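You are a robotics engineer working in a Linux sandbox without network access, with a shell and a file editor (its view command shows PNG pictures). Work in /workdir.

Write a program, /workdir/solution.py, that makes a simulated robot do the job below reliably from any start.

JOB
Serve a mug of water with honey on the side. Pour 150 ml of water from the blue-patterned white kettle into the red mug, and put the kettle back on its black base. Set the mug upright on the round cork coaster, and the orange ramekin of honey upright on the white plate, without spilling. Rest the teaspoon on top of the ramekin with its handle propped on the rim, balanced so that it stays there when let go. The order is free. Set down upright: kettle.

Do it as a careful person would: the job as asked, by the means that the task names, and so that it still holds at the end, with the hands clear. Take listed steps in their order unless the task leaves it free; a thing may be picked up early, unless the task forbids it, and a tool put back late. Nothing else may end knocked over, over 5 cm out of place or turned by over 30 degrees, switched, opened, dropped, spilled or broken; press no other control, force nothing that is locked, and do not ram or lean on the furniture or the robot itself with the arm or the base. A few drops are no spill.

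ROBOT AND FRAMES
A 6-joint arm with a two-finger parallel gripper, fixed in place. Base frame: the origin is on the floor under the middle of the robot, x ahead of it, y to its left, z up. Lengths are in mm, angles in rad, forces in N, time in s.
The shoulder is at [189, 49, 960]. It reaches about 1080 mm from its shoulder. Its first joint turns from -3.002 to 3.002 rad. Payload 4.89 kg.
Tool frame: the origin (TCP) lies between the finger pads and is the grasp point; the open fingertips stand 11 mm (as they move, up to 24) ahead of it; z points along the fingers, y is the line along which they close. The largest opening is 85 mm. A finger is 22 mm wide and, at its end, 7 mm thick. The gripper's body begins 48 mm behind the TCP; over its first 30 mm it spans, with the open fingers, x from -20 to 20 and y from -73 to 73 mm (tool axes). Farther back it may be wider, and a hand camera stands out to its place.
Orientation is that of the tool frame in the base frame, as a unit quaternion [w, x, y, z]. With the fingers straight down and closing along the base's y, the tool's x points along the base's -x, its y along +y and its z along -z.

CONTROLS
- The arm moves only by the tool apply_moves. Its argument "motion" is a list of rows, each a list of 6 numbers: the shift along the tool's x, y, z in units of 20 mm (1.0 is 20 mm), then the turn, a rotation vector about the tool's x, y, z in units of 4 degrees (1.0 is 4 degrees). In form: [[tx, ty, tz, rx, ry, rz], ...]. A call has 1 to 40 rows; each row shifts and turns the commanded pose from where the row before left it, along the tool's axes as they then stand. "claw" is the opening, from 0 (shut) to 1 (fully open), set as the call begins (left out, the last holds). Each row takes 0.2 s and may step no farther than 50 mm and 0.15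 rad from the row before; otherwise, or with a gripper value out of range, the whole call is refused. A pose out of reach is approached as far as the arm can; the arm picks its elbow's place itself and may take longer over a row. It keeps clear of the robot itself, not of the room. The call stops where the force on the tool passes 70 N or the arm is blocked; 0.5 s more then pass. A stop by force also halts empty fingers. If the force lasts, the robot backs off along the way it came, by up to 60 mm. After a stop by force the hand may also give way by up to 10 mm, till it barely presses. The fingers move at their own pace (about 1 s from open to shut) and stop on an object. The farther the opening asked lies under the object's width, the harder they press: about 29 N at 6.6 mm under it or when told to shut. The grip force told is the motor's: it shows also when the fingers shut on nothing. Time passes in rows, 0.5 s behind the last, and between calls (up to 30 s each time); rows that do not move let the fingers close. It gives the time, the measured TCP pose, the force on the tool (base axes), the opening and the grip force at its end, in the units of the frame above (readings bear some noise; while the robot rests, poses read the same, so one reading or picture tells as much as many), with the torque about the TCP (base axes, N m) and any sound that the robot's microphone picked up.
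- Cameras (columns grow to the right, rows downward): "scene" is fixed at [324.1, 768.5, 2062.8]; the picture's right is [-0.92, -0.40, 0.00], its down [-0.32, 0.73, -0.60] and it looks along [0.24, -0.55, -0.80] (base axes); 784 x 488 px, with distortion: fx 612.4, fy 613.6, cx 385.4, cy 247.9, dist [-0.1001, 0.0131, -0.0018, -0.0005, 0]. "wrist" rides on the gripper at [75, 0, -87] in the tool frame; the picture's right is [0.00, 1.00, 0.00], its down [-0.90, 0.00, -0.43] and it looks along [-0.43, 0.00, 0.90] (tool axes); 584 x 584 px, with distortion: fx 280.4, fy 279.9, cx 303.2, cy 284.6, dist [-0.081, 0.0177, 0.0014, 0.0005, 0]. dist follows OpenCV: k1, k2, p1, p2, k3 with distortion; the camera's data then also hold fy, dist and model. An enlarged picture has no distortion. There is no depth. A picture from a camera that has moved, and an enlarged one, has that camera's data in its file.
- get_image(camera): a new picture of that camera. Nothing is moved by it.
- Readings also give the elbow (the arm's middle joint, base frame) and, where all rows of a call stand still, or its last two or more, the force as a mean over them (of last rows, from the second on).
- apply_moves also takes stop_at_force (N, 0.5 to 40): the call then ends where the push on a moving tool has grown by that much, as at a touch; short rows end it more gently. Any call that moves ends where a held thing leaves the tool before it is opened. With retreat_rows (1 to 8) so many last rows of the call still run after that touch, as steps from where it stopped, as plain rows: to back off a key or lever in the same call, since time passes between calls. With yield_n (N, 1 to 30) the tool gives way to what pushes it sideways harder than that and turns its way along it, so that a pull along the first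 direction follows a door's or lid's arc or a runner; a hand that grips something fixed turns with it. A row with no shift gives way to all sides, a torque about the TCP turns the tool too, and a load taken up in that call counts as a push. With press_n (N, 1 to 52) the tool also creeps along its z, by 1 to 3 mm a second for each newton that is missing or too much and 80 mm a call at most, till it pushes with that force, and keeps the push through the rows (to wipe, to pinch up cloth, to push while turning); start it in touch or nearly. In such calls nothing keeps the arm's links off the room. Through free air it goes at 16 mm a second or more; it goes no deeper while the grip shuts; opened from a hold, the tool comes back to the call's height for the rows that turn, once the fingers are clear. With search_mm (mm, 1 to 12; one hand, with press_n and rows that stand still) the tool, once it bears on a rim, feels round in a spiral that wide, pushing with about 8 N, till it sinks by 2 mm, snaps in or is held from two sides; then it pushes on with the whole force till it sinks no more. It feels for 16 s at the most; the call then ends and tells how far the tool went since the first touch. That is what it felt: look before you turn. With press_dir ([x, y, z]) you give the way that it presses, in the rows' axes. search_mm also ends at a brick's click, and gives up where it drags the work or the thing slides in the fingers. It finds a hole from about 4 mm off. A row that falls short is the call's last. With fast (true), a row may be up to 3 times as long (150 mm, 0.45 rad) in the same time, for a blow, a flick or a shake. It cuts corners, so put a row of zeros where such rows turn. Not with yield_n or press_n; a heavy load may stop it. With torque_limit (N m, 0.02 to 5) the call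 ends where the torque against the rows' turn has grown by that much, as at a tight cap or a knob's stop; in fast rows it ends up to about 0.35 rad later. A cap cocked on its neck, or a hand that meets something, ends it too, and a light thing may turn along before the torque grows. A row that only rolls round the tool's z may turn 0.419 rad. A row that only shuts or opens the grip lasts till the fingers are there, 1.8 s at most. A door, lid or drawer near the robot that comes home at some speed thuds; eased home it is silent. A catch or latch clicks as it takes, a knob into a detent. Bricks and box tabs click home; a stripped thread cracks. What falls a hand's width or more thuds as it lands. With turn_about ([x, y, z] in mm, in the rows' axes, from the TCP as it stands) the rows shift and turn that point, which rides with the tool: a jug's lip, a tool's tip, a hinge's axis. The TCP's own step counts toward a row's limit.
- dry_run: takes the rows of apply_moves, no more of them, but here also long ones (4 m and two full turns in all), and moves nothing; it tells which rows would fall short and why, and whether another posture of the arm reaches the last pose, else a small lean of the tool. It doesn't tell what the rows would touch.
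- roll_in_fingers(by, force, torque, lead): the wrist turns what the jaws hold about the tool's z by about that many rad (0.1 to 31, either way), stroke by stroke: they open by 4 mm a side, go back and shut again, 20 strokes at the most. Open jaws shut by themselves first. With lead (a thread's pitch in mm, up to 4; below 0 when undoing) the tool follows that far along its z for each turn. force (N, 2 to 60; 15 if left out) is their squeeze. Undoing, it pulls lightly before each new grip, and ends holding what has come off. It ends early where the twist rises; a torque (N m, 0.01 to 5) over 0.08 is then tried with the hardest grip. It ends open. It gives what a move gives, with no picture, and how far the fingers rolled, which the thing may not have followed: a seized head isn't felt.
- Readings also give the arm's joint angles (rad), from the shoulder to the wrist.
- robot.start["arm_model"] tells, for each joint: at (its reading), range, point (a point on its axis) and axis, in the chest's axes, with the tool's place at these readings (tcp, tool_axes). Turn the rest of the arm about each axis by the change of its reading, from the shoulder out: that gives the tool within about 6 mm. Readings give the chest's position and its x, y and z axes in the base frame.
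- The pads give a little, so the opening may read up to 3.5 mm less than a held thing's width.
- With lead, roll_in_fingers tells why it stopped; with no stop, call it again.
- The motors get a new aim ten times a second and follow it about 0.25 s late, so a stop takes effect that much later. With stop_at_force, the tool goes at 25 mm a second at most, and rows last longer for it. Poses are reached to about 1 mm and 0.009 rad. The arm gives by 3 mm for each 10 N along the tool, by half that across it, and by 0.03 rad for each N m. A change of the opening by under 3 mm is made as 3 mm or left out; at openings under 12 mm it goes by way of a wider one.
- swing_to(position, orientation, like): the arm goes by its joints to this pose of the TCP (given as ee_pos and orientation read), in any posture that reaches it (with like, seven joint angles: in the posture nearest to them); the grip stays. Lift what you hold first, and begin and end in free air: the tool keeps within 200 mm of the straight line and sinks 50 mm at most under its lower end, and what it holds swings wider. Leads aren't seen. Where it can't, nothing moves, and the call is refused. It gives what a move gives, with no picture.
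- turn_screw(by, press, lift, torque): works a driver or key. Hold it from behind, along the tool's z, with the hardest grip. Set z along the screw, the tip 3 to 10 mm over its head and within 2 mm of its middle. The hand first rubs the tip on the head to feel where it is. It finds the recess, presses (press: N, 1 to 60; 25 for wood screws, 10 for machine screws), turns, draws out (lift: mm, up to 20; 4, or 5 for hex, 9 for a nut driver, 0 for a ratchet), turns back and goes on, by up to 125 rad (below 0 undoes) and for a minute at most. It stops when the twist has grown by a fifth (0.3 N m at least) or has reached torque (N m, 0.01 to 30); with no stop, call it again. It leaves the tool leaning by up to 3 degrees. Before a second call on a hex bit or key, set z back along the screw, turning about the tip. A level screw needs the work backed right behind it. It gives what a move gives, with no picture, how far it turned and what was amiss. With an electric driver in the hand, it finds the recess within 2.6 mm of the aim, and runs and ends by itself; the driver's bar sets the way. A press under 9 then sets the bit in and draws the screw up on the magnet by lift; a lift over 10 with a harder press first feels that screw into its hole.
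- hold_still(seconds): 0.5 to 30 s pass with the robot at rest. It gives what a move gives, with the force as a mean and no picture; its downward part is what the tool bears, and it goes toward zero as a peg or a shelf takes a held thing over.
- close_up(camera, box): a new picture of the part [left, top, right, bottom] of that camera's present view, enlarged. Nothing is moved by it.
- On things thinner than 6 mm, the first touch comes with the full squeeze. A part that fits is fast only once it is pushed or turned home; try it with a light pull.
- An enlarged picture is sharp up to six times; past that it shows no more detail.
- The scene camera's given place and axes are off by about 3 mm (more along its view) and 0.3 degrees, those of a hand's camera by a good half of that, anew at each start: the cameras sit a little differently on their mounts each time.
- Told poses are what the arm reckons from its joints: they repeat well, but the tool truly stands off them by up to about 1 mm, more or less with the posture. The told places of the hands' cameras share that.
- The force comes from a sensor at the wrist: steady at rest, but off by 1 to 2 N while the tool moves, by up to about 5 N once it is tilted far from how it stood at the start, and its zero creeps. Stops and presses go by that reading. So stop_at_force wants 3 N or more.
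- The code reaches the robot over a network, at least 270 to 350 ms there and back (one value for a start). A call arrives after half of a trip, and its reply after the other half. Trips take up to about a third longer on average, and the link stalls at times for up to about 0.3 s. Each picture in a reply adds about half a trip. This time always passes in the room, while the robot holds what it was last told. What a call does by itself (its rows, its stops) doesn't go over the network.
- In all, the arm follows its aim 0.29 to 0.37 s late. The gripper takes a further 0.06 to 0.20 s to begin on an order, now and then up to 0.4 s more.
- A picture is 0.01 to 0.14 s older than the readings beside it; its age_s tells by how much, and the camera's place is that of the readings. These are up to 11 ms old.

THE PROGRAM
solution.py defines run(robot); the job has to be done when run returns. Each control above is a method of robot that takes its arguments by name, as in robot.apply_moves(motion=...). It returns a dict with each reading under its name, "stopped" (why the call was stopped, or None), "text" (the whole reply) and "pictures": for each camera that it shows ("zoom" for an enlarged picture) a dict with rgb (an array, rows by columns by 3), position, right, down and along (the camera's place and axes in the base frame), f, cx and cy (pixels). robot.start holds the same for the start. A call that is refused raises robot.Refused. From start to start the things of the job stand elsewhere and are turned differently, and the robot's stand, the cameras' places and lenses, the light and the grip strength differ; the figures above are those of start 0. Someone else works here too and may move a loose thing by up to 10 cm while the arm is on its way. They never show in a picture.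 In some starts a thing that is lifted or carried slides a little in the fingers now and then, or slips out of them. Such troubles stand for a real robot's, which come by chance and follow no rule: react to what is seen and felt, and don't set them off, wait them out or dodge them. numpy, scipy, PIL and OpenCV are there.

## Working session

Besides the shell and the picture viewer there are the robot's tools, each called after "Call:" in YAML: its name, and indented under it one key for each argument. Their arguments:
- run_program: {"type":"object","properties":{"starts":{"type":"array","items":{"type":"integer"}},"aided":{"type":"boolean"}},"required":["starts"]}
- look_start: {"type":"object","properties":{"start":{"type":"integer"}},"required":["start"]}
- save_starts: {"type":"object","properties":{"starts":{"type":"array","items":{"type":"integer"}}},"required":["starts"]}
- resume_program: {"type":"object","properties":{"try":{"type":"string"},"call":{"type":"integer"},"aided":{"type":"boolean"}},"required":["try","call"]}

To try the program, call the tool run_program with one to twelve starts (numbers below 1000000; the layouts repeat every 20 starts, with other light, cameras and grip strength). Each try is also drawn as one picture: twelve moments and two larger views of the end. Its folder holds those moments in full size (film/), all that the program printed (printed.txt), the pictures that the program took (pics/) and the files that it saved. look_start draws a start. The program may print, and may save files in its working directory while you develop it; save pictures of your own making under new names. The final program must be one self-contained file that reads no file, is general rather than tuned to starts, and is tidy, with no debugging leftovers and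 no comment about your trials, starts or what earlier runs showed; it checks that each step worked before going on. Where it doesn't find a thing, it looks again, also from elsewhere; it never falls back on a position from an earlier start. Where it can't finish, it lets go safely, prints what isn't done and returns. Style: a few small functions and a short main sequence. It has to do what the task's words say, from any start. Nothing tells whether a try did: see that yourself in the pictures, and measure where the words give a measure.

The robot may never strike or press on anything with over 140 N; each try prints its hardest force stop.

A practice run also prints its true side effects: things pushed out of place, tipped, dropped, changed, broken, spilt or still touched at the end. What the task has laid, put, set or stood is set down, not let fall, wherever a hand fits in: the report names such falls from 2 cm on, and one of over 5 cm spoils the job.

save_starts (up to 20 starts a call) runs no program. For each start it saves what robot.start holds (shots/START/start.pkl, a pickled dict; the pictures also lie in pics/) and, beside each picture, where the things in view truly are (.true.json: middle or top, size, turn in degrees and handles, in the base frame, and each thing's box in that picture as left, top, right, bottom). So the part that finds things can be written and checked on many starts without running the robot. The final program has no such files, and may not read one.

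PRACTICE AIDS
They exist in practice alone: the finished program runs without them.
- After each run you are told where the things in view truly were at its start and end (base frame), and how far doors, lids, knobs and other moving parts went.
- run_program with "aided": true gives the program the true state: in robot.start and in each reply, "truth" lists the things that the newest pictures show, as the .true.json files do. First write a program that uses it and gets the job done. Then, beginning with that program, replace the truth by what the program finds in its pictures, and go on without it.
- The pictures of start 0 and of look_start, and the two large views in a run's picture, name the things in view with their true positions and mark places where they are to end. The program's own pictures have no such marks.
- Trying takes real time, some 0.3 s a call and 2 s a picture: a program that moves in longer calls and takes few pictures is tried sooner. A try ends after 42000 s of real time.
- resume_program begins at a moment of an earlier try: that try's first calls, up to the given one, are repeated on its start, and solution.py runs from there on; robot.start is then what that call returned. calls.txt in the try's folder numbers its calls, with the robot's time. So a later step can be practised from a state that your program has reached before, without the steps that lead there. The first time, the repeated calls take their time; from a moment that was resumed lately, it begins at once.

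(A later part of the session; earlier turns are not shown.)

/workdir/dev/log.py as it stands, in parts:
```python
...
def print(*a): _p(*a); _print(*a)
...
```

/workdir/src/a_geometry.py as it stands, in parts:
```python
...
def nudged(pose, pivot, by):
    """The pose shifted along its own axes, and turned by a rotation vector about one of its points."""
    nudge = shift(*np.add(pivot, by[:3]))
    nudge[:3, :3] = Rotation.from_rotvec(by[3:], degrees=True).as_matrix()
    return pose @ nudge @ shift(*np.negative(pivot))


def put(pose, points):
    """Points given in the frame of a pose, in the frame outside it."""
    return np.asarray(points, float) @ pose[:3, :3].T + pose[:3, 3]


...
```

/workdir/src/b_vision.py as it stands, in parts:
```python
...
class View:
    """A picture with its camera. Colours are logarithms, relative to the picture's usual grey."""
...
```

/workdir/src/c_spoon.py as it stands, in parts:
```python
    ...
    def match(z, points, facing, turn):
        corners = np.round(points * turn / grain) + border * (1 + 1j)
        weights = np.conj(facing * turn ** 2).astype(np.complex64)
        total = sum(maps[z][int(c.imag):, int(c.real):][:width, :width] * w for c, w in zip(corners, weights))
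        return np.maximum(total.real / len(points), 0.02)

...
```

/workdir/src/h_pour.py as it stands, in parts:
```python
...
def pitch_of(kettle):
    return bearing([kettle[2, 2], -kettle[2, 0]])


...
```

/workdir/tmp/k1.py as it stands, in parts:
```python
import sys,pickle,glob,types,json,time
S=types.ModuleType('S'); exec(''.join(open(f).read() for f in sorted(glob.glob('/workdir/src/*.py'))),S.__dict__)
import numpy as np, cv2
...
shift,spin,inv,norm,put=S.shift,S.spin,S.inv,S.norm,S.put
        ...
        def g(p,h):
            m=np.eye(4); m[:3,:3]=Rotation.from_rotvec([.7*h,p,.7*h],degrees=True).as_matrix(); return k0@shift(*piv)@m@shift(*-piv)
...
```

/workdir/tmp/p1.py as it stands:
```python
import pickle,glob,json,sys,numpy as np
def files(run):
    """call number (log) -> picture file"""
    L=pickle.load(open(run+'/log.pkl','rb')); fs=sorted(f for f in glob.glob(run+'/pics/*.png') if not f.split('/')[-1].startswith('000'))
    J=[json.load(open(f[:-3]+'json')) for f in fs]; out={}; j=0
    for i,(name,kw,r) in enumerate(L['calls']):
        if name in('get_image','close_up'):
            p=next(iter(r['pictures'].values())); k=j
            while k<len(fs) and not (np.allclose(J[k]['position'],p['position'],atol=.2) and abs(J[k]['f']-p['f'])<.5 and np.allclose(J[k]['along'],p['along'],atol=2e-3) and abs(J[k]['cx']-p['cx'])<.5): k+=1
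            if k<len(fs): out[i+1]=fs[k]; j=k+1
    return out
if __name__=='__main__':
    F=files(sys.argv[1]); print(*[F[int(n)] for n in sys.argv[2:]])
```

View /workdir/tmp/a.png

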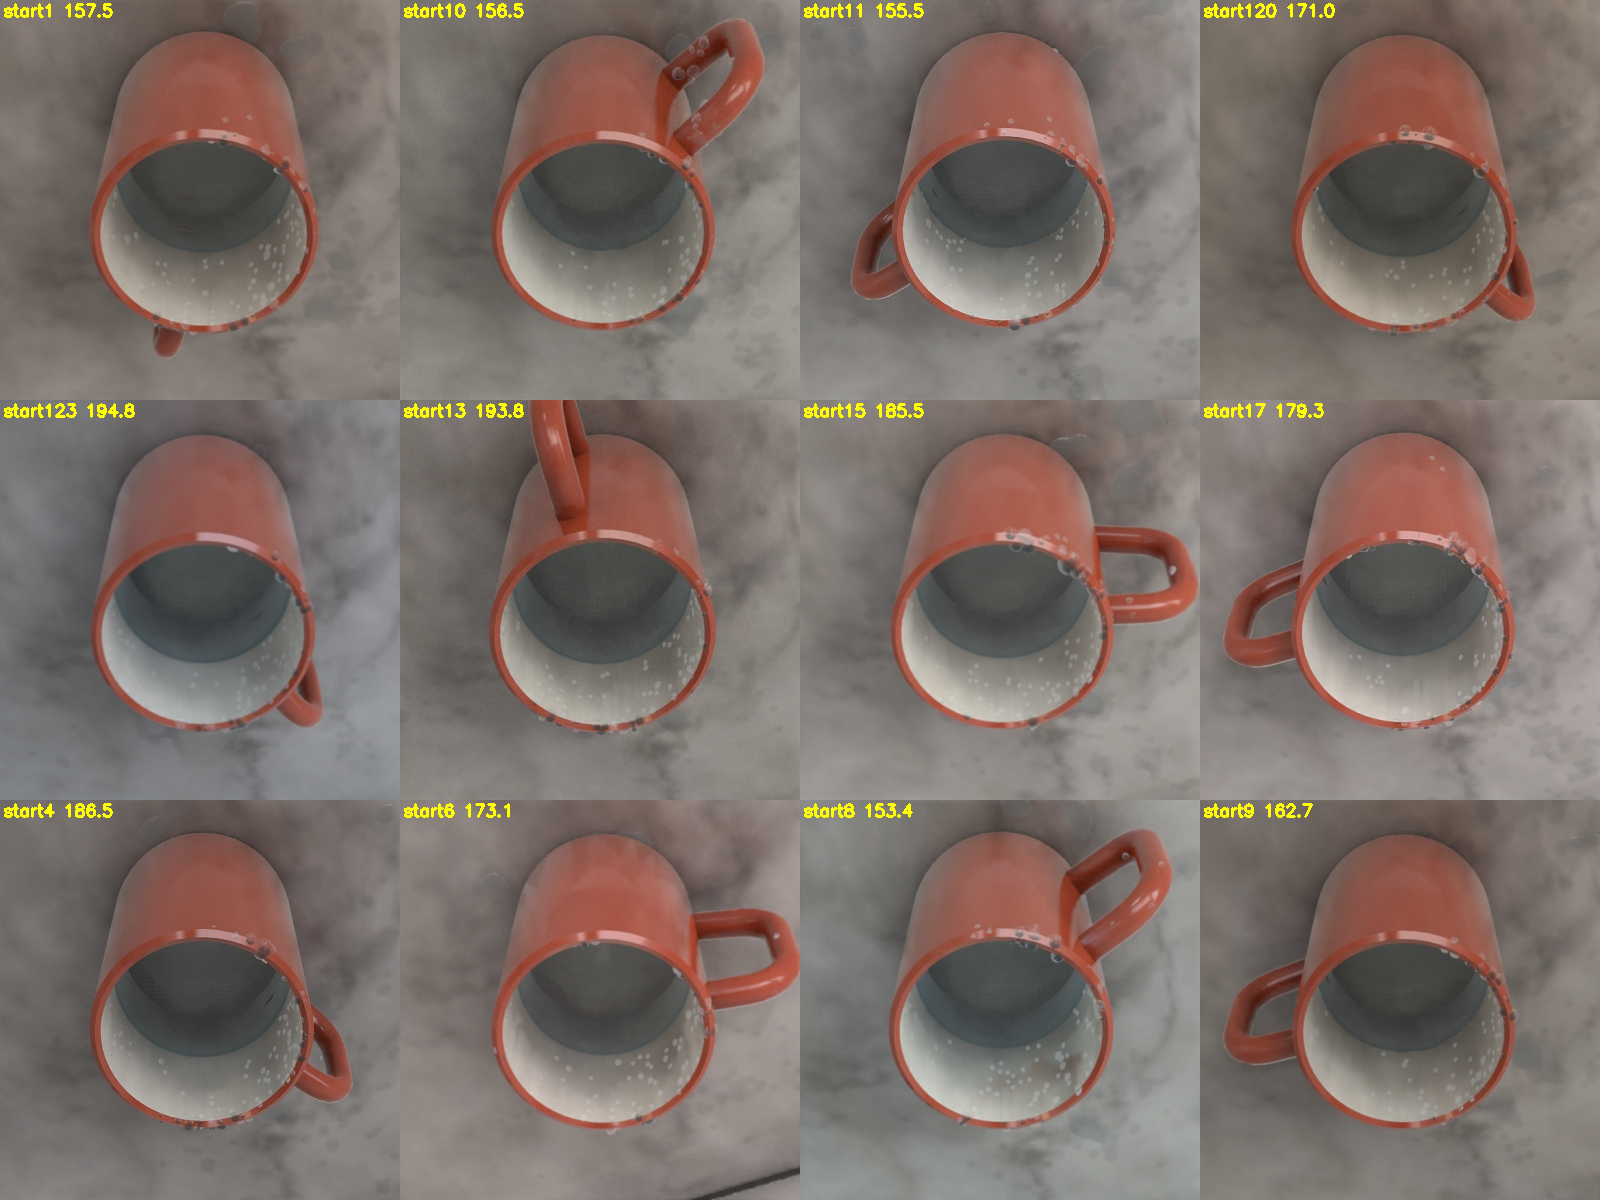

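```bash
cd /workdir/tmp && cat > y1.py <<'E'
import pickle,sys,re,glob,numpy as np
from scipy.spatial.transform import Rotation as R
np.set_printoptions(suppress=True,precision=1,linewidth=220)
def pours(d):
    L=pickle.load(open(d+'/log.pkl','rb')); lines=open(d+'/log.txt').read().split('\n')
    ev=[(int(l.split()[0]),l) for l in lines if l.strip() and l.split()[0].isdigit()]
    kl={n:(float(m[1]),float(m[2]),float(m[3]) if m[3] else np.nan) for n,l in ev if (m:=re.search(r' kettle \[.*?pitch ([-\d.]+).*?phi ([-\d.]+).*?(?:\] tilt (\d+))?$',l))}
    W=[(n,float(l.split()[3])) for n,l in ev if 'WATER' in l]
    for p in [n for n,l in ev if '== pour' in l]:
        try: r=[n for n,l in ev if n>p and ('== right_kettle' in l or '== return_kettle' in l)][0]; after=[w for n,w in W if n>r][0]
        except IndexError: continue
        before=[w for n,w in W if n<=p][-1]; steps=[]
        for i in range(p,r+1):
            n,kw,x=L['calls'][i]
            if 'force' in x:
                w,a,b,c=x['orientation']; M=R.from_quat([a,b,c,w]).as_matrix(); roll=np.degrees(np.arctan2(M[2,0],-M[2,1]))%360
                rows=np.array(kw.get('motion',np.zeros((int(5*kw.get('seconds',0)),6)))); mv=int((np.abs(rows).max(axis=1)>.02).sum()); t0=x['time']-.5-.2*len(rows)
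                if mv: steps.append(dict(n=i+1,t0=t0,rows=mv,roll=roll,pos=x['ee_pos'],means=[],inst=[],track=None,gap=x['finger_gap']))
                if not steps: continue
                s=steps[-1]; s['inst'].append((x['time'],-102*x['force'][2])); s['roll']=roll if not mv else s['roll']
                if 'mean force' in x: s['means'].append((t0+.2*(mv+1) if mv else t0,x['time']-.5,-102*x['mean force'][2]))
            if i+1 in kl and steps: steps[-1]['track']=kl[i+1]
        i0=min(i for i,s in enumerate(steps) if s['track'] and s['track'][0]>57)
        yield dict(name=d.split('/')[-1].replace('_start','/'),steps=steps[i0:],before=before,after=after,level=after-before)
def load(*pre): return [p for a in pre for d in sorted(glob.glob('/workdir/runs/%s*'%a)) for p in pours(d)]
if __name__=='__main__':
    for p in load(*sys.argv[1:]):
        print(p['name'],p['before'],p['after']); S=p['steps']
        for a,s in zip([S[0]]+S,S):
            m=np.array(s['means']).reshape(-1,3); tr=s['track'] or (np.nan,)*3
            if len(m): print('   t%5.1f n%d d%5.1f pitch %.1f phi %.1f true %.0f |'%(s['t0']-S[0]['t0'],s['rows'],s['roll']-a['roll'],*tr),'%.0f'%m[0,2],' '.join('%.1fs:%.0f'%((x[0]+x[1])/2-s['t0'],x[2]-m[0,2]) for x in m),'| inst',' '.join('%.0f'%(x[1]-m[0,2]) for x in s['inst']))
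E
python3 y1.py 020 017
```

```text
020/1 0.0 157.5
   t  5.5 n3 d  6.9 pitch 62.7 phi 79.3 true 62 | 1368 1.9s:0 4.9s:-7 | inst -1 -21 -32
   t 11.9 n3 d  7.2 pitch 64.6 phi 84.3 true 64 | 1366 2.0s:0 4.8s:-1 | inst -60 11 -9
   t 18.2 n3 d  6.9 pitch 70.7 phi 84.7 true 71 | 1364 1.9s:0 4.8s:-18 6.6s:-23 8.5s:-22 10.4s:-26 | inst 23 -7 -17 -7 -38 -28
   t 30.3 n2 d  4.5 pitch 75.6 phi 84.8 true 75 | 1296 1.7s:0 4.5s:-31 6.4s:-42 8.2s:-51 10.0s:-50 11.8s:-47 13.6s:-47 | inst 50 -11 -32 -52 -52 -62 -42 -52
   t 45.4 n1 d  1.1 pitch 76.0 phi 85.5 true 76 | 1196 1.6s:0 4.4s:-11 | inst 7 -23 -3
020/10 0.0 156.5
   t  3.1 n3 d  7.4 pitch 68.7 phi 70.0 true 67 | 1818 1.9s:0 4.9s:0 | inst -2 -2 -12
   t  9.7 n2 d  5.9 pitch 74.1 phi 70.4 true 73 | 1755 1.8s:0 4.7s:-30 6.6s:-39 8.5s:-45 10.3s:-54 12.2s:-61 14.1s:-67 | inst 60 -11 -42 -32 -42 -52 -72 -72
   t 25.3 n1 d  1.8 pitch 75.2 phi 71.2 true 75 | 1665 1.6s:0 4.6s:-6 6.4s:-8 | inst -2 -2 -12 -12
   t 33.2 n1 d  0.5 pitch 75.7 phi 71.3 true 75 | 1666 1.6s:0 4.6s:-2 | inst -3 7 -13
020/11 0.0 155.5
   t  5.7 n3 d  7.2 pitch 68.5 phi 71.3 true 69 | 1400 1.9s:0 4.8s:-13 6.6s:-16 8.4s:-21 10.2s:-21 | inst 17 7 -23 -44 -3 -34
   t 17.3 n2 d  5.1 pitch 73.5 phi 71.7 true 74 | 1395 1.7s:0 4.6s:-37 6.4s:-44 8.2s:-48 10.0s:-48 11.8s:-51 13.7s:-51 | inst 33 -8 -29 -69 -59 -80 -59 -49
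   t 32.4 n1 d  1.2 pitch 74.8 phi 71.6 true 75 | 1278 1.5s:0 4.4s:-8 | inst 28 17 7
020/120 0.0 171.0
   t  3.0 n3 d  7.2 pitch 65.4 phi 72.2 true 66 | 2053 1.9s:0 4.8s:3 | inst -34 17 -3
   t  9.3 n3 d  7.0 pitch 67.8 phi 77.2 true 68 | 2017 1.9s:0 4.9s:-9 | inst 3 3 13
   t 15.7 n2 d  5.0 pitch 70.6 phi 78.9 true 71 | 1980 1.7s:0 4.7s:-33 6.5s:-35 8.4s:-39 10.2s:-41 12.0s:-40 | inst 30 -21 -42 -11 -32 -42 -52
   t 29.5 n2 d  3.5 pitch 74.3 phi 79.1 true 74 | 1916 1.7s:0 4.7s:-23 6.5s:-29 8.3s:-37 10.1s:-40 | inst 22 -8 -18 -18 -29 -49
020/123 0.0 194.8
   t  8.8 n3 d  6.8 pitch 64.5 phi 70.9 true 64 | 1579 2.0s:0 4.8s:1 | inst 22 -8 2
   t 15.1 n3 d  7.0 pitch 71.6 phi 70.3 true 71 | 1655 1.9s:0 4.8s:3 | inst -23 7 -3
   t 21.5 n2 d  5.8 pitch 76.3 phi 71.7 true 76 | 1583 1.7s:0 4.6s:-27 6.5s:-28 8.3s:-27 10.1s:-30 | inst -12 -22 -43 -43 -33 -33
   t 33.1 n2 d  4.2 pitch 80.6 phi 71.6 true 80 | 1498 1.8s:0 4.6s:-24 6.4s:-32 8.3s:-36 10.1s:-36 11.9s:-38 | inst 21 -9 -40 -40 -30 -30 -40
   t 46.5 n1 d  0.7 pitch 80.8 phi 72.2 true 81 | 1423 1.5s:0 4.6s:-7 | inst -5 -5 -5
020/13 0.0 193.8
   t  7.6 n3 d  7.2 pitch 64.5 phi 70.9 true 64 | 1846 2.0s:0 5.0s:0 | inst -82 20 -10
   t 14.0 n3 d  7.0 pitch 71.5 phi 71.0 true 71 | 1773 2.0s:0 5.0s:-17 6.8s:-24 8.7s:-30 10.6s:-29 | inst -49 2 -29 -29 -49 -39
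   t 26.0 n2 d  4.3 pitch 74.9 phi 71.9 true 75 | 1650 1.7s:0 4.7s:-27 6.6s:-36 8.4s:-46 10.3s:-53 12.1s:-57 | inst 84 -8 -18 -29 -39 -49 -39
   t 39.6 n1 d  0.7 pitch 75.6 phi 72.1 true 76 | 1600 1.6s:0 4.5s:-3 | inst 1 -19 1
020/15 0.0 185.5
   t 21.9 n3 d  7.8 pitch 67.7 phi 104.0 true 68 | 1449 1.9s:0 4.9s:6 | inst 19 19 19
   t 28.1 n3 d  7.1 pitch 73.5 phi 104.9 true 73 | 1406 1.9s:0 4.7s:-24 6.5s:-36 8.3s:-45 10.1s:-47 11.9s:-54 13.7s:-58 | inst 2 -8 -39 -39 -29 -59 -59 -49
   t 43.2 n1 d  2.8 pitch 76.0 phi 105.4 true 76 | 1269 1.5s:0 4.3s:-12 6.1s:-17 7.9s:-19 9.7s:-19 | inst 27 -4 -35 -14 -14 -14
   t 54.3 n1 d  0.8 pitch 76.7 phi 105.4 true 76 | 1302 1.5s:0 4.3s:-7 | inst 24 -6 -16
020/17 0.0 179.3
   t  5.4 n3 d  7.1 pitch 66.3 phi 71.9 true 67 | 1461 2.0s:0 4.8s:2 | inst -12 8 29
   t 11.7 n3 d  6.5 pitch 69.6 phi 75.2 true 70 | 1436 1.9s:0 4.9s:-10 | inst -18 -18 12
   t 18.0 n2 d  5.2 pitch 74.9 phi 75.1 true 74 | 1468 1.7s:0 4.8s:-27 6.6s:-41 8.4s:-44 10.3s:-48 12.2s:-46 | inst 11 21 -40 -40 -40 -40 -60
   t 31.6 n1 d  2.4 pitch 77.7 phi 74.6 true 77 | 1365 1.5s:0 4.4s:-7 6.3s:-8 8.1s:-12 | inst 2 -8 -8 22 2
   t 41.1 n1 d  0.5 pitch 77.7 phi 75.1 true 77 | 1306 1.5s:0 4.5s:-13 | inst 71 -31 0
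020/4 0.0 186.5
   t  3.0 n3 d  7.1 pitch 63.8 phi 76.1 true 64 | 939 2.0s:0 4.9s:7 | inst -1 -21 19
   t  9.3 n3 d  7.0 pitch 67.6 phi 79.2 true 66 | 991 1.9s:0 4.7s:-3 | inst -43 -12 8
   t 15.7 n2 d  5.9 pitch 71.1 phi 81.8 true 71 | 998 1.7s:0 4.6s:-2 | inst -8 22 2
   t 21.9 n2 d  5.4 pitch 77.5 phi 80.6 true 76 | 906 1.7s:0 4.5s:-30 6.3s:-31 8.1s:-40 10.0s:-44 11.7s:-44 | inst 12 -8 -49 -49 -69 -59 -29
   t 35.1 n2 d  2.6 pitch 79.0 phi 81.9 true 79 | 852 1.8s:0 4.7s:-13 6.5s:-16 8.3s:-16 | inst -5 -15 -26 5 -5
   t 44.9 n1 d  1.0 pitch 80.1 phi 81.7 true 80 | 823 1.5s:0 4.4s:-17 | inst 3 3 -17
020/6 0.0 173.1
   t  5.5 n3 d  7.0 pitch 65.0 phi 74.0 true 66 | 1466 1.9s:0 4.8s:4 | inst -7 -7 13
   t 11.7 n3 d  7.0 pitch 66.7 phi 79.5 true 67 | 1439 2.0s:0 4.9s:-1 | inst -32 9 9
   t 18.0 n3 d  6.4 pitch 72.4 phi 80.3 true 73 | 1450 2.0s:0 5.0s:-30 6.8s:-32 8.7s:-35 10.5s:-41 12.4s:-40 | inst -2 8 -43 -53 -33 -33 -43
   t 31.8 n2 d  4.2 pitch 76.7 phi 80.0 true 77 | 1365 1.8s:0 4.8s:-22 6.6s:-28 8.5s:-36 10.3s:-39 12.2s:-48 | inst 73 -29 -29 -49 -39 -29 -49
020/8 0.0 135.8
   t  3.5 n3 d  7.2 pitch 62.4 phi 80.5 true 61 | 1734 2.0s:0 4.9s:1 | inst 10 10 10
   t  9.9 n3 d  6.8 pitch 65.2 phi 84.5 true 65 | 1725 2.0s:0 4.9s:3 | inst 9 19 9
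   t 16.3 n3 d  7.2 pitch 72.0 phi 84.5 true 72 | 1656 2.0s:0 4.9s:-24 6.8s:-36 8.6s:-43 10.5s:-50 12.3s:-53 14.1s:-57 | inst -4 -14 -35 -45 -45 -55 -45 -55
   t 32.0 n1 d  2.4 pitch 73.9 phi 85.1 true 74 | 1604 1.5s:0 4.5s:-18 6.3s:-21 8.2s:-23 10.1s:-24 | inst 28 -3 -23 -34 -3 -34
   t 43.5 n1 d  0.6 pitch 74.3 phi 85.5 true 75 | 1553 1.6s:0 4.6s:-3 | inst 7 -3 -13
020/8 135.8 153.4
   t  8.7 n2 d  4.3 pitch 74.7 phi 85.2 true 75 | 1564 1.7s:0 4.6s:-5 | inst 17 -3 -3
020/9 0.0 162.7
   t  5.5 n3 d  7.3 pitch 68.8 phi 69.2 true 67 | 1732 1.9s:0 4.8s:-10 | inst 12 -8 -39
   t 12.0 n2 d  4.5 pitch 72.3 phi 70.8 true 71 | 1673 1.8s:0 4.7s:-31 6.5s:-41 8.3s:-44 10.2s:-44 12.0s:-42 | inst 20 -31 -51 -41 -51 -31 -71
   t 25.5 n1 d  2.8 pitch 74.2 phi 71.6 true 74 | 1629 1.5s:0 4.4s:-24 6.2s:-32 8.1s:-32 9.9s:-34 | inst 34 23 -28 -28 -38 -58
017/0 0.0 154.4
   t 12.7 n1 d  2.7 pitch 70.5 phi 84.0 true 71 | 1559 0.8s:0 3.9s:-22 5.9s:-27 | inst -18 -29 -18
   t 20.1 n1 d  2.1 pitch 72.8 phi 83.9 true 73 | 1549 0.8s:0 3.9s:-12 5.9s:-11 | inst 1 -19 -30
   t 27.5 n1 d  2.5 pitch 75.2 phi 84.0 true 75 | 1502 0.8s:0 3.8s:-29 5.9s:-34 | inst 7 -64 -23
   t 34.9 n1 d  1.2 pitch 76.3 phi 84.1 true 76 | 1487 0.8s:0 3.7s:-7 | inst 2 2
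   t 40.1 n1 d  0.9 pitch 77.5 phi 83.9 true 77 | 1465 0.8s:0 3.9s:-3 | inst 4 -16
   t 45.5 n1 d  1.0 pitch 78.1 phi 84.3 true 78 | 1440 0.8s:0 3.9s:-14 | inst 29 -22
017/12 0.0 125.4
   t 12.1 n2 d  3.0 pitch 73.2 phi 72.8 true 75 | 1336 1.0s:0 4.0s:-37 6.0s:-42 8.0s:-51 10.0s:-55 | inst -10 -41 -61 -61 -51
   t 23.5 n1 d  2.2 pitch 76.6 phi 71.5 true 77 | 1356 0.8s:0 3.8s:-17 5.8s:-29 7.8s:-36 9.7s:-38 | inst 1 -30 -40 -40 -19
   t 34.7 n1 d  1.0 pitch 77.5 phi 71.6 true 78 | 1334 0.8s:0 3.7s:-17 | inst -8 -8
017/14 0.0 149.2
   t  3.0 n1 d  2.8 pitch 65.3 phi 75.2 true 65 | 1650 0.8s:0 3.8s:-6 | inst -18 -18
   t  8.3 n1 d  2.7 pitch 65.0 phi 78.2 true 66 | 1656 0.8s:0 4.3s:1 | inst -4 -24
   t 14.1 n1 d  2.7 pitch 66.4 phi 79.5 true 67 | 1673 0.8s:0 3.9s:-7 | inst -10 -10
   t 19.5 n1 d  2.6 pitch 66.9 phi 81.6 true 67 | 1664 0.8s:0 4.0s:3 | inst -1 9
   t 25.1 n1 d  2.9 pitch 69.6 phi 81.8 true 70 | 1654 0.8s:0 3.9s:-31 5.9s:-41 8.0s:-46 | inst -22 -33 -53 -43
   t 34.6 n1 d  1.7 pitch 71.3 phi 81.8 true 72 | 1574 0.8s:0 3.9s:-18 5.9s:-21 | inst -23 -34 -23
   t 42.0 n1 d  1.2 pitch 71.8 phi 82.5 true 73 | 1535 0.8s:0 3.9s:-21 | inst -5 -26
017/16 0.0 150.3
   t 16.8 n1 d  3.1 pitch 69.3 phi 91.2 true 69 | 1404 0.8s:0 3.8s:-15 5.8s:-20 7.8s:-23 | inst 14 -16 -6 -27
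   t 26.1 n1 d  3.1 pitch 71.8 phi 91.7 true 71 | 1382 0.8s:0 3.8s:-35 5.7s:-43 7.7s:-49 9.6s:-57 11.6s:-63 13.5s:-63 | inst -5 -26 -26 -56 -56 -56 -76
   t 41.1 n1 d  0.9 pitch 72.2 phi 92.3 true 72 | 1320 0.8s:0 3.8s:-8 5.8s:-12 | inst -14 -14 -14
   t 48.4 n1 d  1.5 pitch 74.1 phi 91.8 true 74 | 1290 0.8s:0 3.7s:-4 | inst 26 5
017/18 0.0 162.7
   t 11.8 n1 d  2.6 pitch 72.5 phi 83.7 true 73 | 1055 0.8s:0 3.9s:-28 5.9s:-34 7.9s:-39 9.9s:-45 11.9s:-51 13.9s:-49 | inst -14 -45 -55 -45 -55 -24 -86
   t 27.2 n1 d  2.4 pitch 75.4 phi 83.2 true 75 | 1048 0.8s:0 3.9s:-23 6.0s:-31 8.0s:-33 | inst -17 -7 -38 -48
   t 36.7 n1 d  1.3 pitch 75.6 phi 84.3 true 76 | 1013 0.8s:0 3.9s:-16 5.8s:-15 | inst -3 -23 -3
   t 44.0 n1 d  0.9 pitch 76.9 phi 83.9 true 77 | 991 0.8s:0 3.9s:0 | inst 8 -22
   t 49.4 n1 d  0.8 pitch 77.5 phi 84.1 true 78 | 934 0.8s:0 4.0s:-10 | inst -6 4
017/19 0.0 182.4
   t  5.6 n1 d  2.6 pitch 63.2 phi 79.1 true 64 | 1612 0.8s:0 3.9s:-2 | inst -20 20
   t 11.0 n1 d  3.0 pitch 64.7 phi 80.6 true 65 | 1597 0.8s:0 3.8s:10 | inst 4 45
   t 16.3 n1 d  2.7 pitch 66.8 phi 81.2 true 66 | 1606 0.8s:0 4.0s:-6 | inst 5 -26
   t 21.8 n1 d  2.7 pitch 68.8 phi 81.9 true 69 | 1584 0.8s:0 3.9s:-32 5.9s:-43 7.9s:-47 | inst -13 -34 -54 -44
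   t 31.4 n1 d  2.0 pitch 70.9 phi 81.8 true 71 | 1530 0.8s:0 3.9s:1 | inst 41 -10
   t 36.8 n1 d  2.3 pitch 73.5 phi 81.5 true 73 | 1516 0.8s:0 3.8s:-16 5.8s:-30 7.8s:-34 | inst 4 4 -37 -37
   t 46.1 n1 d  1.3 pitch 74.1 phi 82.1 true 74 | 1455 0.8s:0 3.8s:-16 | inst -6 -16
017/2 0.0 144.1
   t  5.4 n1 d  2.8 pitch 68.7 phi 70.4 true 68 | 1474 0.8s:0 3.8s:8 | inst -15 26
   t 10.7 n1 d  2.8 pitch 71.9 phi 69.9 true 70 | 1467 0.8s:0 3.8s:-31 5.8s:-36 7.8s:-39 | inst -49 -18 -59 -59
   t 20.0 n1 d  2.7 pitch 70.1 phi 74.4 true 71 | 1437 0.8s:0 3.8s:-15 5.7s:-18 | inst -9 -70 -9
   t 27.2 n1 d  1.6 pitch 71.8 phi 74.3 true 73 | 1390 0.8s:0 3.7s:-19 5.7s:-28 7.7s:-29 | inst 7 -23 -54 -23
   t 36.4 n1 d  1.3 pitch 73.1 phi 74.3 true 74 | 1367 0.8s:0 3.7s:-3 | inst 0 -20
   t 41.6 n1 d  0.7 pitch 73.8 phi 74.3 true 74 | 1339 0.8s:0 3.8s:-22 | inst -3 -34
017/3 0.0 157.5
   t 18.5 n1 d  3.2 pitch 69.1 phi 105.1 true 68 | 1581 0.8s:0 3.8s:-11 5.7s:-12 | inst 0 0 -20
   t 25.7 n1 d  2.4 pitch 72.0 phi 105.0 true 71 | 1575 0.8s:0 3.8s:-3 | inst 6 -4
   t 31.0 n1 d  2.6 pitch 74.3 phi 105.3 true 73 | 1503 0.8s:0 3.6s:-34 5.6s:-44 7.5s:-54 9.5s:-60 11.5s:-66 13.4s:-68 | inst -14 -45 -35 -45 -75 -75 -55
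   t 45.9 n1 d  1.1 pitch 75.1 phi 105.6 true 74 | 1443 0.8s:0 3.9s:-11 5.8s:-16 7.8s:-17 | inst -5 -26 -36 -15
   t 55.1 n1 d  1.1 pitch 76.5 phi 105.3 true 76 | 1385 0.8s:0 3.8s:-13 | inst 12 -29
017/5 0.0 151.3
   t  2.9 n1 d  2.9 pitch 64.4 phi 76.1 true 64 | 1264 0.8s:0 3.7s:-2 | inst -19 11
   t  8.0 n1 d  2.9 pitch 64.1 phi 79.2 true 65 | 1275 0.8s:0 3.7s:-5 | inst 41 31
   t 13.2 n1 d  2.7 pitch 66.0 phi 80.2 true 66 | 1244 0.8s:0 3.8s:0 | inst 10 0
   t 18.4 n1 d  2.8 pitch 68.8 phi 80.2 true 68 | 1280 0.8s:0 3.8s:-26 5.7s:-29 | inst -36 -15 -56
   t 25.6 n1 d  3.0 pitch 70.6 phi 81.1 true 71 | 1234 0.8s:0 3.7s:-16 5.6s:-27 7.6s:-30 | inst -20 -41 -20 -71
   t 34.7 n1 d  1.7 pitch 72.2 phi 81.3 true 72 | 1203 0.8s:0 3.7s:-16 5.7s:-21 7.6s:-22 | inst -30 -9 -40 -9
   t 43.8 n1 d  1.4 pitch 73.3 phi 81.5 true 74 | 1160 0.8s:0 3.7s:-15 | inst -17 23
017/7 0.0 196.9
   t 15.7 n1 d  3.1 pitch 76.4 phi 95.4 true 76 | 1681 0.8s:0 3.9s:-49 6.0s:-58 8.0s:-65 10.0s:-67 | inst -39 -49 -80 -69 -69
   t 27.2 n1 d  2.0 pitch 78.4 phi 95.4 true 78 | 1624 0.8s:0 4.0s:-20 6.0s:-24 | inst -2 -33 -33
   t 34.9 n1 d  1.1 pitch 79.3 phi 95.6 true 79 | 1636 0.8s:0 4.9s:-5 | inst 16 -45
   t 41.4 n1 d  1.5 pitch 80.3 phi 95.9 true 80 | 1564 0.8s:0 4.2s:-5 | inst -3 7
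```

```bash
cd /workdir && python3 - <<'E'
import pickle,json
L=pickle.load(open('runs/020_start13/log.pkl','rb'))
for i in (87,94,102):
    n,kw,r=L['calls'][i]; t=r['truth']; t=t['things'] if isinstance(t,dict) else t
    print([x for x in t if 'ceramic' in x['name']])
print(r['pictures'])
print(L['states'][87].keys())
E
cat tmp/k7.py; grep "==" runs/020_start8/log.txt | sed -n 8,28p
```

```text
[{'name': 'ceramic kettle', 'centre': [702.0, 163.0, 1122.0], 'size': [261.0, 154.0, 178.0], 'yaw': -91.0, 'tilt': 71, 'foot_top_z': [969.0, 1275.0], 'handles': [[701.0, 150.0, 1242.0]]}]
[{'name': 'ceramic kettle', 'centre': [700.0, 173.0, 1129.0], 'size': [261.0, 154.0, 178.0], 'yaw': -90.0, 'tilt': 75, 'foot_top_z': [980.0, 1277.0], 'handles': [[700.0, 168.0, 1249.0]]}]
[{'name': 'ceramic kettle', 'centre': [709.0, 168.0, 1127.0], 'size': [261.0, 154.0, 178.0], 'yaw': -89.0, 'tilt': 76, 'foot_top_z': [979.0, 1276.0], 'handles': [[709.0, 165.0, 1248.0]]}]
{'wrist': {'position': array([ 615. ,  209.7, 1283.3]), 'right': array([ 0.0033, -0.5347,  0.8451]), 'down': array([-0.4326, -0.7626, -0.4809]), 'along': array([ 0.9016, -0.364 , -0.2338]), 'f': 280.4, 'cx': 303.2, 'cy': 284.6, 'fy': 279.9, 'dist': array([-0.081 ,  0.0177,  0.0014,  0.0005,  0.    ]), 'model': 'radial', 'age_s': 0.021}}
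dict_keys(['pose', 'joints', 'gripping', 'stopped', 'time', 'zero', 'limits', 'points', 'axes', 'tool', 'room', 'things', 'held', 'in_hand', 'water', 'brim'])
from k1 import *
sys.path.insert(0,'/workdir/dev'); from mont import mont
def overlay(v,p,k):
    im=p['rgb'][...,::-1].copy()
    if k is None: return im
    b,_,pale=S.coloured_rays(v); pale=pale[norm(np.cross(pale,put(k,[0,0,90])-v.eye),axis=1)<140]
    for rays,m,c in ((b,S.off_pattern(k,v.eye,b)<.7,(0,255,0)),(b,S.off_pattern(k,v.eye,b)>=.7,(0,0,255)),(pale,S.off_pattern(k,v.eye,pale)<-.3,(0,255,255))):
        for u in v.pixels(v.eye+100*rays[m]): cv2.circle(im,tuple(int(x) for x in u),1,c,-1)
    return im
if __name__=='__main__':
  ims=[]
  for run,ns in (('runs/017_start7',(75,60)),('runs/017_start12',(119,121,123,133))):
    for n,st,p,T,f in views(run):
        if n in ns:
            v=S.View(p); inh=st['in_hand']; piv=inv(inh)[:3,3]
            k=S.best_kettle(v,[S.nudged(st['pose']@inh,piv,(0,0,0,s,t,s)) for t,s in S.product((0,-12,12,-24,24),(0,8,-8))],piv,(2,2,4,6,8,6))
            print(n,describe(k,st['pose'],T),T['ceramic kettle']); ims.append(overlay(v,p,k))
  mont(ims,'m.png',3,520)
 44  93.5 == pour wall 239 [130.5]
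 44  93.5 == tilt_over_mug wall 239 []
 44  93.5 == peek wall 239 ['mug', 20.0, 225.0]
 90 176.7 == return_kettle wall 3621 []
 90 176.7 == right_kettle wall 3621 []
100 191.8 == peek wall 3896 ['base', 0.0, 215.0]
113 212.6 == set_down wall 3982 []
119 230.5 == measure wall 4030 []
122 233.4 == take_kettle wall 4040 []
136 265.3 == pour wall 4122 [148.2]
136 265.3 == tilt_over_mug wall 4122 []
136 265.3 == peek wall 4122 ['mug', 20.0, 225.0]
160 311.4 == return_kettle wall 4711 []
160 311.4 == right_kettle wall 4711 []
170 326.9 == peek wall 4878 ['base', 0.0, 215.0]
185 351.2 == set_down wall 4957 []
191 368.9 == measure wall 4988 []
194 371.8 == serve wall 4995 ['mug', 'coaster']
196 375.4 == pick_up wall 5001 ['mug']
204 389.5 == carry_to wall 5025 ['coaster']
207 395.0 == set_down wall 5039 []
```

```bash
cd /workdir/tmp && cat k1.py && cat > t1.py <<'E'
import pickle,glob,json,re,sys,cv2,numpy as np
from p1 import files
D=[]
for run in sorted(glob.glob('/workdir/runs/017_*')+glob.glob('/workdir/runs/019_*')+glob.glob('/workdir/runs/020_*')):
    L=pickle.load(open(run+'/log.pkl','rb')); F=files(run); cyc=0
    for l in open(run+'/log.txt'):
        cyc+='== take_kettle' in l
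        m=re.match(r'\s*(\d+)\s+[\d.]+ kettle \[.*?pitch ([-\d.]+)',l)
        if m and float(m[2])>59 and int(m[1]) in F:
            n=int(m[1]); name,kw,r=L['calls'][n-1]; t=r['truth']; t=t['things'] if isinstance(t,dict) else t
            t=[x for x in t if 'ceramic' in x['name']]
            if not t: continue
            nxt=L['states'][n]; st=L['states'][n-1]
            D.append(dict(run=run[14:],cyc=cyc,n=n,file=F[n],pic=r['pictures']['wrist'],truth=t[0],pose=st['pose'],before=st['in_hand'],after=nxt['in_hand']))
print(len(D)); pickle.dump(D,open('tilts.pkl','wb'))
E
python3 t1.py; cat > t2.py <<'E'
import pickle,sys,cv2,numpy as np,glob,types
from numpy.linalg import inv,norm
S=types.ModuleType('S'); exec(''.join(open(f).read() for f in sorted(glob.glob('/workdir/src/*.py'))),S.__dict__)
np.set_printoptions(suppress=True,precision=2,linewidth=200)
D=pickle.load(open('/workdir/tmp/tilts.pkl','rb'))
def view(d): return S.View(dict(d['pic'],rgb=cv2.imread(d['file'])[...,::-1]))
def true_pitch(d):
    t=d['truth']; v=np.subtract(t['handles'][0],t['centre']); a=np.radians(t['yaw']); k=d['pose']@d['after']
    x=k[:3,1]; f=np.array([x[1],-x[0],0]); f/=norm(f)
    p=np.degrees(np.arctan2(v[2],-(v@f)))-np.degrees(np.arctan2(26,119.1))
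    return p,t['tilt']
def report(P):
    T=np.array([true_pitch(d) for d in D]); off=np.mean(T[:,0]-T[:,1]); tp=.7*(T[:,0]-off)+.3*T[:,1]
    e=np.array(P)-tp; runs=np.array([d['run'] for d in D]); cyc=np.array([d['run']+str(d['cyc']) for d in D]); ok=np.array([d['truth']['tilt']>63 for d in D])
    def within(g): return np.sqrt(sum(((e[(g==r)&ok]-e[(g==r)&ok].mean())**2).sum() for r in set(g[ok]))/(ok.sum()-len(set(g[ok]))))
    print('truth diff %.2f sd %.2f | err mean %.2f sd %.2f within run %.2f within cycle %.2f n %d'%(off,np.std(T[:,0]-T[:,1]),e[ok].mean(),e[ok].std(),within(runs),within(cyc),ok.sum()))
    return e
if __name__=='__main__':
    e=report([S.pitch_of(d['pose']@d['after']) for d in D])
    for r in sorted(set(d['run'] for d in D)): print(r,np.array([x for x,d in zip(e,D) if d['run']==r]))
E
python3 t2.py
```

```text
import sys,pickle,glob,types,json,time
S=types.ModuleType('S'); exec(''.join(open(f).read() for f in sorted(glob.glob('/workdir/src/*.py'))),S.__dict__)
import numpy as np, cv2
from scipy.spatial.transform import Rotation
np.set_printoptions(suppress=True,precision=1,linewidth=200)
shift,spin,inv,norm,put=S.shift,S.spin,S.inv,S.norm,S.put
def views(run):
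    """(hand pose, picture, truth, gap, in_hand before) for each wrist picture of a run"""
    L=pickle.load(open(f'/workdir/{run}/log.pkl','rb')); files=sorted(glob.glob(f'/workdir/{run}/pics/*_wrist.png')); out=[]
    calls=[(i,c) for i,c in enumerate(L['calls']) if c[0]=='get_image' and c[1]['camera']=='wrist']
    metas=[np.array(json.load(open(f[:-3]+'json'))['position']) for f in files]; j=len(files)-1
    for i,c in reversed(calls):
        p=dict(c[2]['pictures']['wrist'])
        while j>=0 and norm(metas[j]-p['position'])>.2: j-=1
        if j<0: break
        p['rgb']=cv2.imread(files[j])[...,::-1]; st=L['states'][i]; t=c[2].get('truth'); t=t['things'] if isinstance(t,dict) else t or []
        out.append((i+1,st,p,{x['name']:x for x in t},files[j])); j-=1
    return out[::-1]
def describe(k,hand,T):
    if k is None: return 'None'
    h=inv(k)@hand; t=T.get('ceramic kettle')
    return 'tilt %.1f tcp %s phi %.1f psi %.1f lean %.1f'%(S.tilt_of(k),h[:3,3],np.degrees(np.arctan2(h[2,0],-h[2,1])),S.bearing(h[:,2])+90,-np.degrees(np.arcsin(h[2,2])))+(' err c %s h %s tilt %s'%(put(k,[-6.5,0,89])-t['centre'],put(k,[-125.6,0,115])-t['handles'][0],t['tilt']) if t else '')
if __name__=='__main__':
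    inh=None
    for n,st,p,T,f in views(sys.argv[1]):
        if st['held']!='kettle' and st['in_hand'] is None: continue
        if inh is None: inh=st['in_hand']
        v=S.View(p); t0=time.time(); hand=st['pose']
        piv=inv(inh)[:3,3]; k0=hand@inh
        def g(p,h):
            m=np.eye(4); m[:3,:3]=Rotation.from_rotvec([.7*h,p,.7*h],degrees=True).as_matrix(); return k0@shift(*piv)@m@shift(*-piv)
        k=S.best_kettle(v,[g(p,h) for p in (0,-12,12,-24,24) for h in (0,12,-12)],piv,np.array([2,2,4,6,8,6]))
        print(n,[len(r) for r in S.coloured_rays(v)],'%.2f'%S.AGREE,describe(k,hand,T),'%.1fs'%(time.time()-t0))
        if k is not None: inh=inv(hand)@k
158
truth diff 0.13 sd 0.34 | err mean 0.09 sd 0.64 within run 0.54 within cycle 0.55 n 118
017_start0 [-0.12 -0.92 -0.14 -0.29 -0.07 -0.01 -0.23  0.34  0.02]
017_start12 [ 1.44 -0.71 -0.94 -1.72 -0.22 -0.31]
017_start14 [ 0.24  0.31 -0.67 -0.26 -0.42 -0.42 -0.28 -1.16]
017_start16 [ 0.66  0.51  0.05  0.4   0.6   0.14  0.56  0.43 -0.14  0.16]
017_start18 [ 0.45 -1.26  0.65 -0.35  0.53 -0.85 -0.22 -0.7 ]
017_start19 [ 0.91  0.24 -0.62 -0.33  0.44 -0.16 -0.05  0.51 -0.17]
017_start2 [ 0.84  1.26  1.18  2.01 -0.79 -1.07 -0.7  -0.38]
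017_start3 [0.27 0.95 1.14 1.38 1.24 0.79 0.92]
017_start5 [ 1.56  0.69 -0.61  0.2   0.8  -0.35 -0.09 -0.31]
017_start7 [ 0.75  0.61 -0.16 -0.22  0.66  0.29  0.33  0.18  0.6 ]
019_start10 [ 0.26 -0.04]
019_start12 [-0.83]
019_start16 [-0.84]
019_start19 [0.76 0.61]
019_start7 [1.05]
020_start1 [ 0.18  0.78  0.28 -0.33  0.55 -0.33]
020_start10 [0.17 1.26 0.96 0.44 0.34]
020_start11 [-0.33 -0.28 -0.48  0.17]
020_start120 [ 0.87 -0.42 -0.27 -0.32 -0.08]
020_start123 [ 1.02  0.68  0.57 -0.06  0.34 -0.18]
020_start13 [ 0.6   0.14  0.21 -0.18 -0.51]
020_start15 [-0.39 -0.02  0.29  0.17  0.6 ]
020_start17 [-0.37 -0.29 -0.5   0.61  0.86  0.82]
020_start4 [ 0.51  0.14  1.53 -0.33  1.25 -0.04  0.24]
020_start6 [-0.79 -0.71 -0.28 -0.28  0.05  0.13]
020_start8 [ 0.07  1.36  0.21  0.04 -0.08 -0.29 -0.15  0.16 -0.16 -0.17]
020_start9 [1.02 1.63 1.18 0.16]
```

```bash
cd /workdir/tmp && cat > t3.py <<'E'
from t2 import *
from scipy.optimize import least_squares
import time
def edge_rays(view,thr=-.35,blur=.7):
    rg,gb,light=np.moveaxis(cv2.GaussianBlur(view.colour,(0,0),blur),-1,0)
    level=rg+gb-thr; slope=np.dstack(np.gradient(level)[::-1]); steep=norm(slope,axis=2)
    pale=cv2.dilate(((rg+gb>-.15)&(light>-.9)).astype(np.uint8),np.ones((5,5)))>0
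    on=(np.abs(level)<.5*steep)&(steep>.08)&pale&(light>-1.6)
    return view.rays(np.argwhere(on)[:,::-1]-(level/(steep**2+1e-9))[on][:,None]*slope[on])
def refine(view,kettle,pivot,rays,doubt=(2,2,4,6,8,6),scales=(.6,.25),off=None):
    off=off or S.off_pattern
    rays=rays[np.abs(off(kettle,view.eye,rays))<2]
    x=np.zeros(7)
    for sc in scales:
        f=lambda x:np.r_[off(S.nudged(kettle,pivot,x[:6]*doubt),view.eye,rays)+x[6],x*sc/3]
        s=least_squares(f,x,loss='cauchy',f_scale=sc,ftol=1e-5); x=s.x
    return S.nudged(kettle,pivot,x[:6]*doubt),s.fun[:-7],rays,x
if __name__=='__main__':
    P=[];out=[];t0=time.time()
    for d in D:
        v=view(d); r=edge_rays(v); k,res,rays,x=refine(v,d['pose']@d['after'],inv(d['after'])[:3,3],r); P.append(S.pitch_of(k)); out.append((k,rays,res,x,v.eye))
    e=report(P); print(time.time()-t0,np.mean([len(o[1]) for o in out]),np.median([np.median(abs(o[2])) for o in out]),np.mean([o[3] for o in out],0))
    for r in sorted(set(d['run'] for d in D)): print(r,np.array([x for x,d in zip(e,D) if d['run']==r]))
    pickle.dump(out,open('refined.pkl','wb'))
    im=np.full((900,1600,3),255,np.uint8)
    for k,rays,res,x,eye in out:
        start,rays=S.put(inv(k),eye),rays@k[:3,:3]; radius,slope=81.1-.075*start[2],-.075*rays[:,2]
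        a=rays[:,0]**2+rays[:,1]**2-slope**2; b=rays[:,:2]@start[:2]-radius*slope; c=start[:2]@start[:2]-radius**2
        X,Y,Z=(start+rays*((-b-np.sqrt(np.maximum(b*b-a*c,0)))/a)[:,None]).T; ar=np.degrees(np.arctan2(Y,X))%360
        for u,z,r in zip(ar,Z,res):
            p=(int((u-70)*1.27*10),int((165-z)*7))
            if 0<=p[0]<1600 and 0<=p[1]<900: im[p[1],p[0]]=(0,0,255) if r>.25 else (255,0,0) if r<-.25 else (0,0,0)
    cv2.imwrite('a.png',im)
E
python3 t3.py
```

```text
truth diff 0.13 sd 0.34 | err mean 0.16 sd 0.26 within run 0.21 within cycle 0.21 n 118
8.946143865585327 970.9556962025316 0.11705423764842937 [ 0.12 -0.25 -0.02  0.04 -0.    0.1  -0.3 ]
017_start0 [ 0.12  0.19  0.09  0.01  0.03  0.14 -0.11  0.16  0.17]
017_start12 [0.2  0.62 0.66 0.14 0.15 0.18]
017_start14 [-0.22 -0.01  0.75  0.2  -0.02  0.02 -0.07 -0.26]
017_start16 [ 0.65  0.35  0.98  0.18  0.05 -0.07  0.06  0.23  0.04 -0.25]
017_start18 [ 0.53 -0.04  0.51  0.17  0.37  0.16  0.21 -0.11]
017_start19 [ 0.07  0.3   0.07 -0.16 -0.25 -0.25 -0.17 -0.19 -0.36]
017_start2 [-0.3   0.12  0.19  0.34  0.25 -0.07  0.12  0.4 ]
017_start3 [0.38 0.36 0.8  0.6  0.7  0.49 0.29]
017_start5 [-0.37  0.15  0.23 -0.01  0.15 -0.33  0.07 -0.02]
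017_start7 [ 0.04  0.98 -0.14  0.31  0.44  0.11  0.14  0.09  0.55]
019_start10 [ 0.11 -0.17]
019_start12 [0.07]
019_start16 [-0.53]
019_start19 [-0.28  0.01]
019_start7 [-0.1]
020_start1 [0.2  0.03 0.24 0.17 0.42 0.05]
020_start10 [-0.1   0.15 -0.05  0.06 -0.06]
020_start11 [0.32 0.37 0.04 0.38]
020_start120 [0.09 0.16 0.19 0.83 0.69]
020_start123 [-0.03  0.14 -0.27 -0.09 -0.15 -0.07]
020_start13 [-0.15  0.07  0.19  0.41  0.07]
020_start15 [ 0.55  0.35  0.26 -0.31  0.17]
020_start17 [ 0.38 -0.02  0.04  0.21 -0.2   0.19]
020_start4 [0.1  0.15 0.98 0.19 0.48 0.12 0.16]
020_start6 [-0.06  0.03  0.74  0.6   0.45  0.22]
020_start8 [ 0.18 -0.15  0.16  0.14  0.39  0.24  0.83  0.19  0.35  0.42]
020_start9 [-0.17 -0.2   0.17 -0.14]
```

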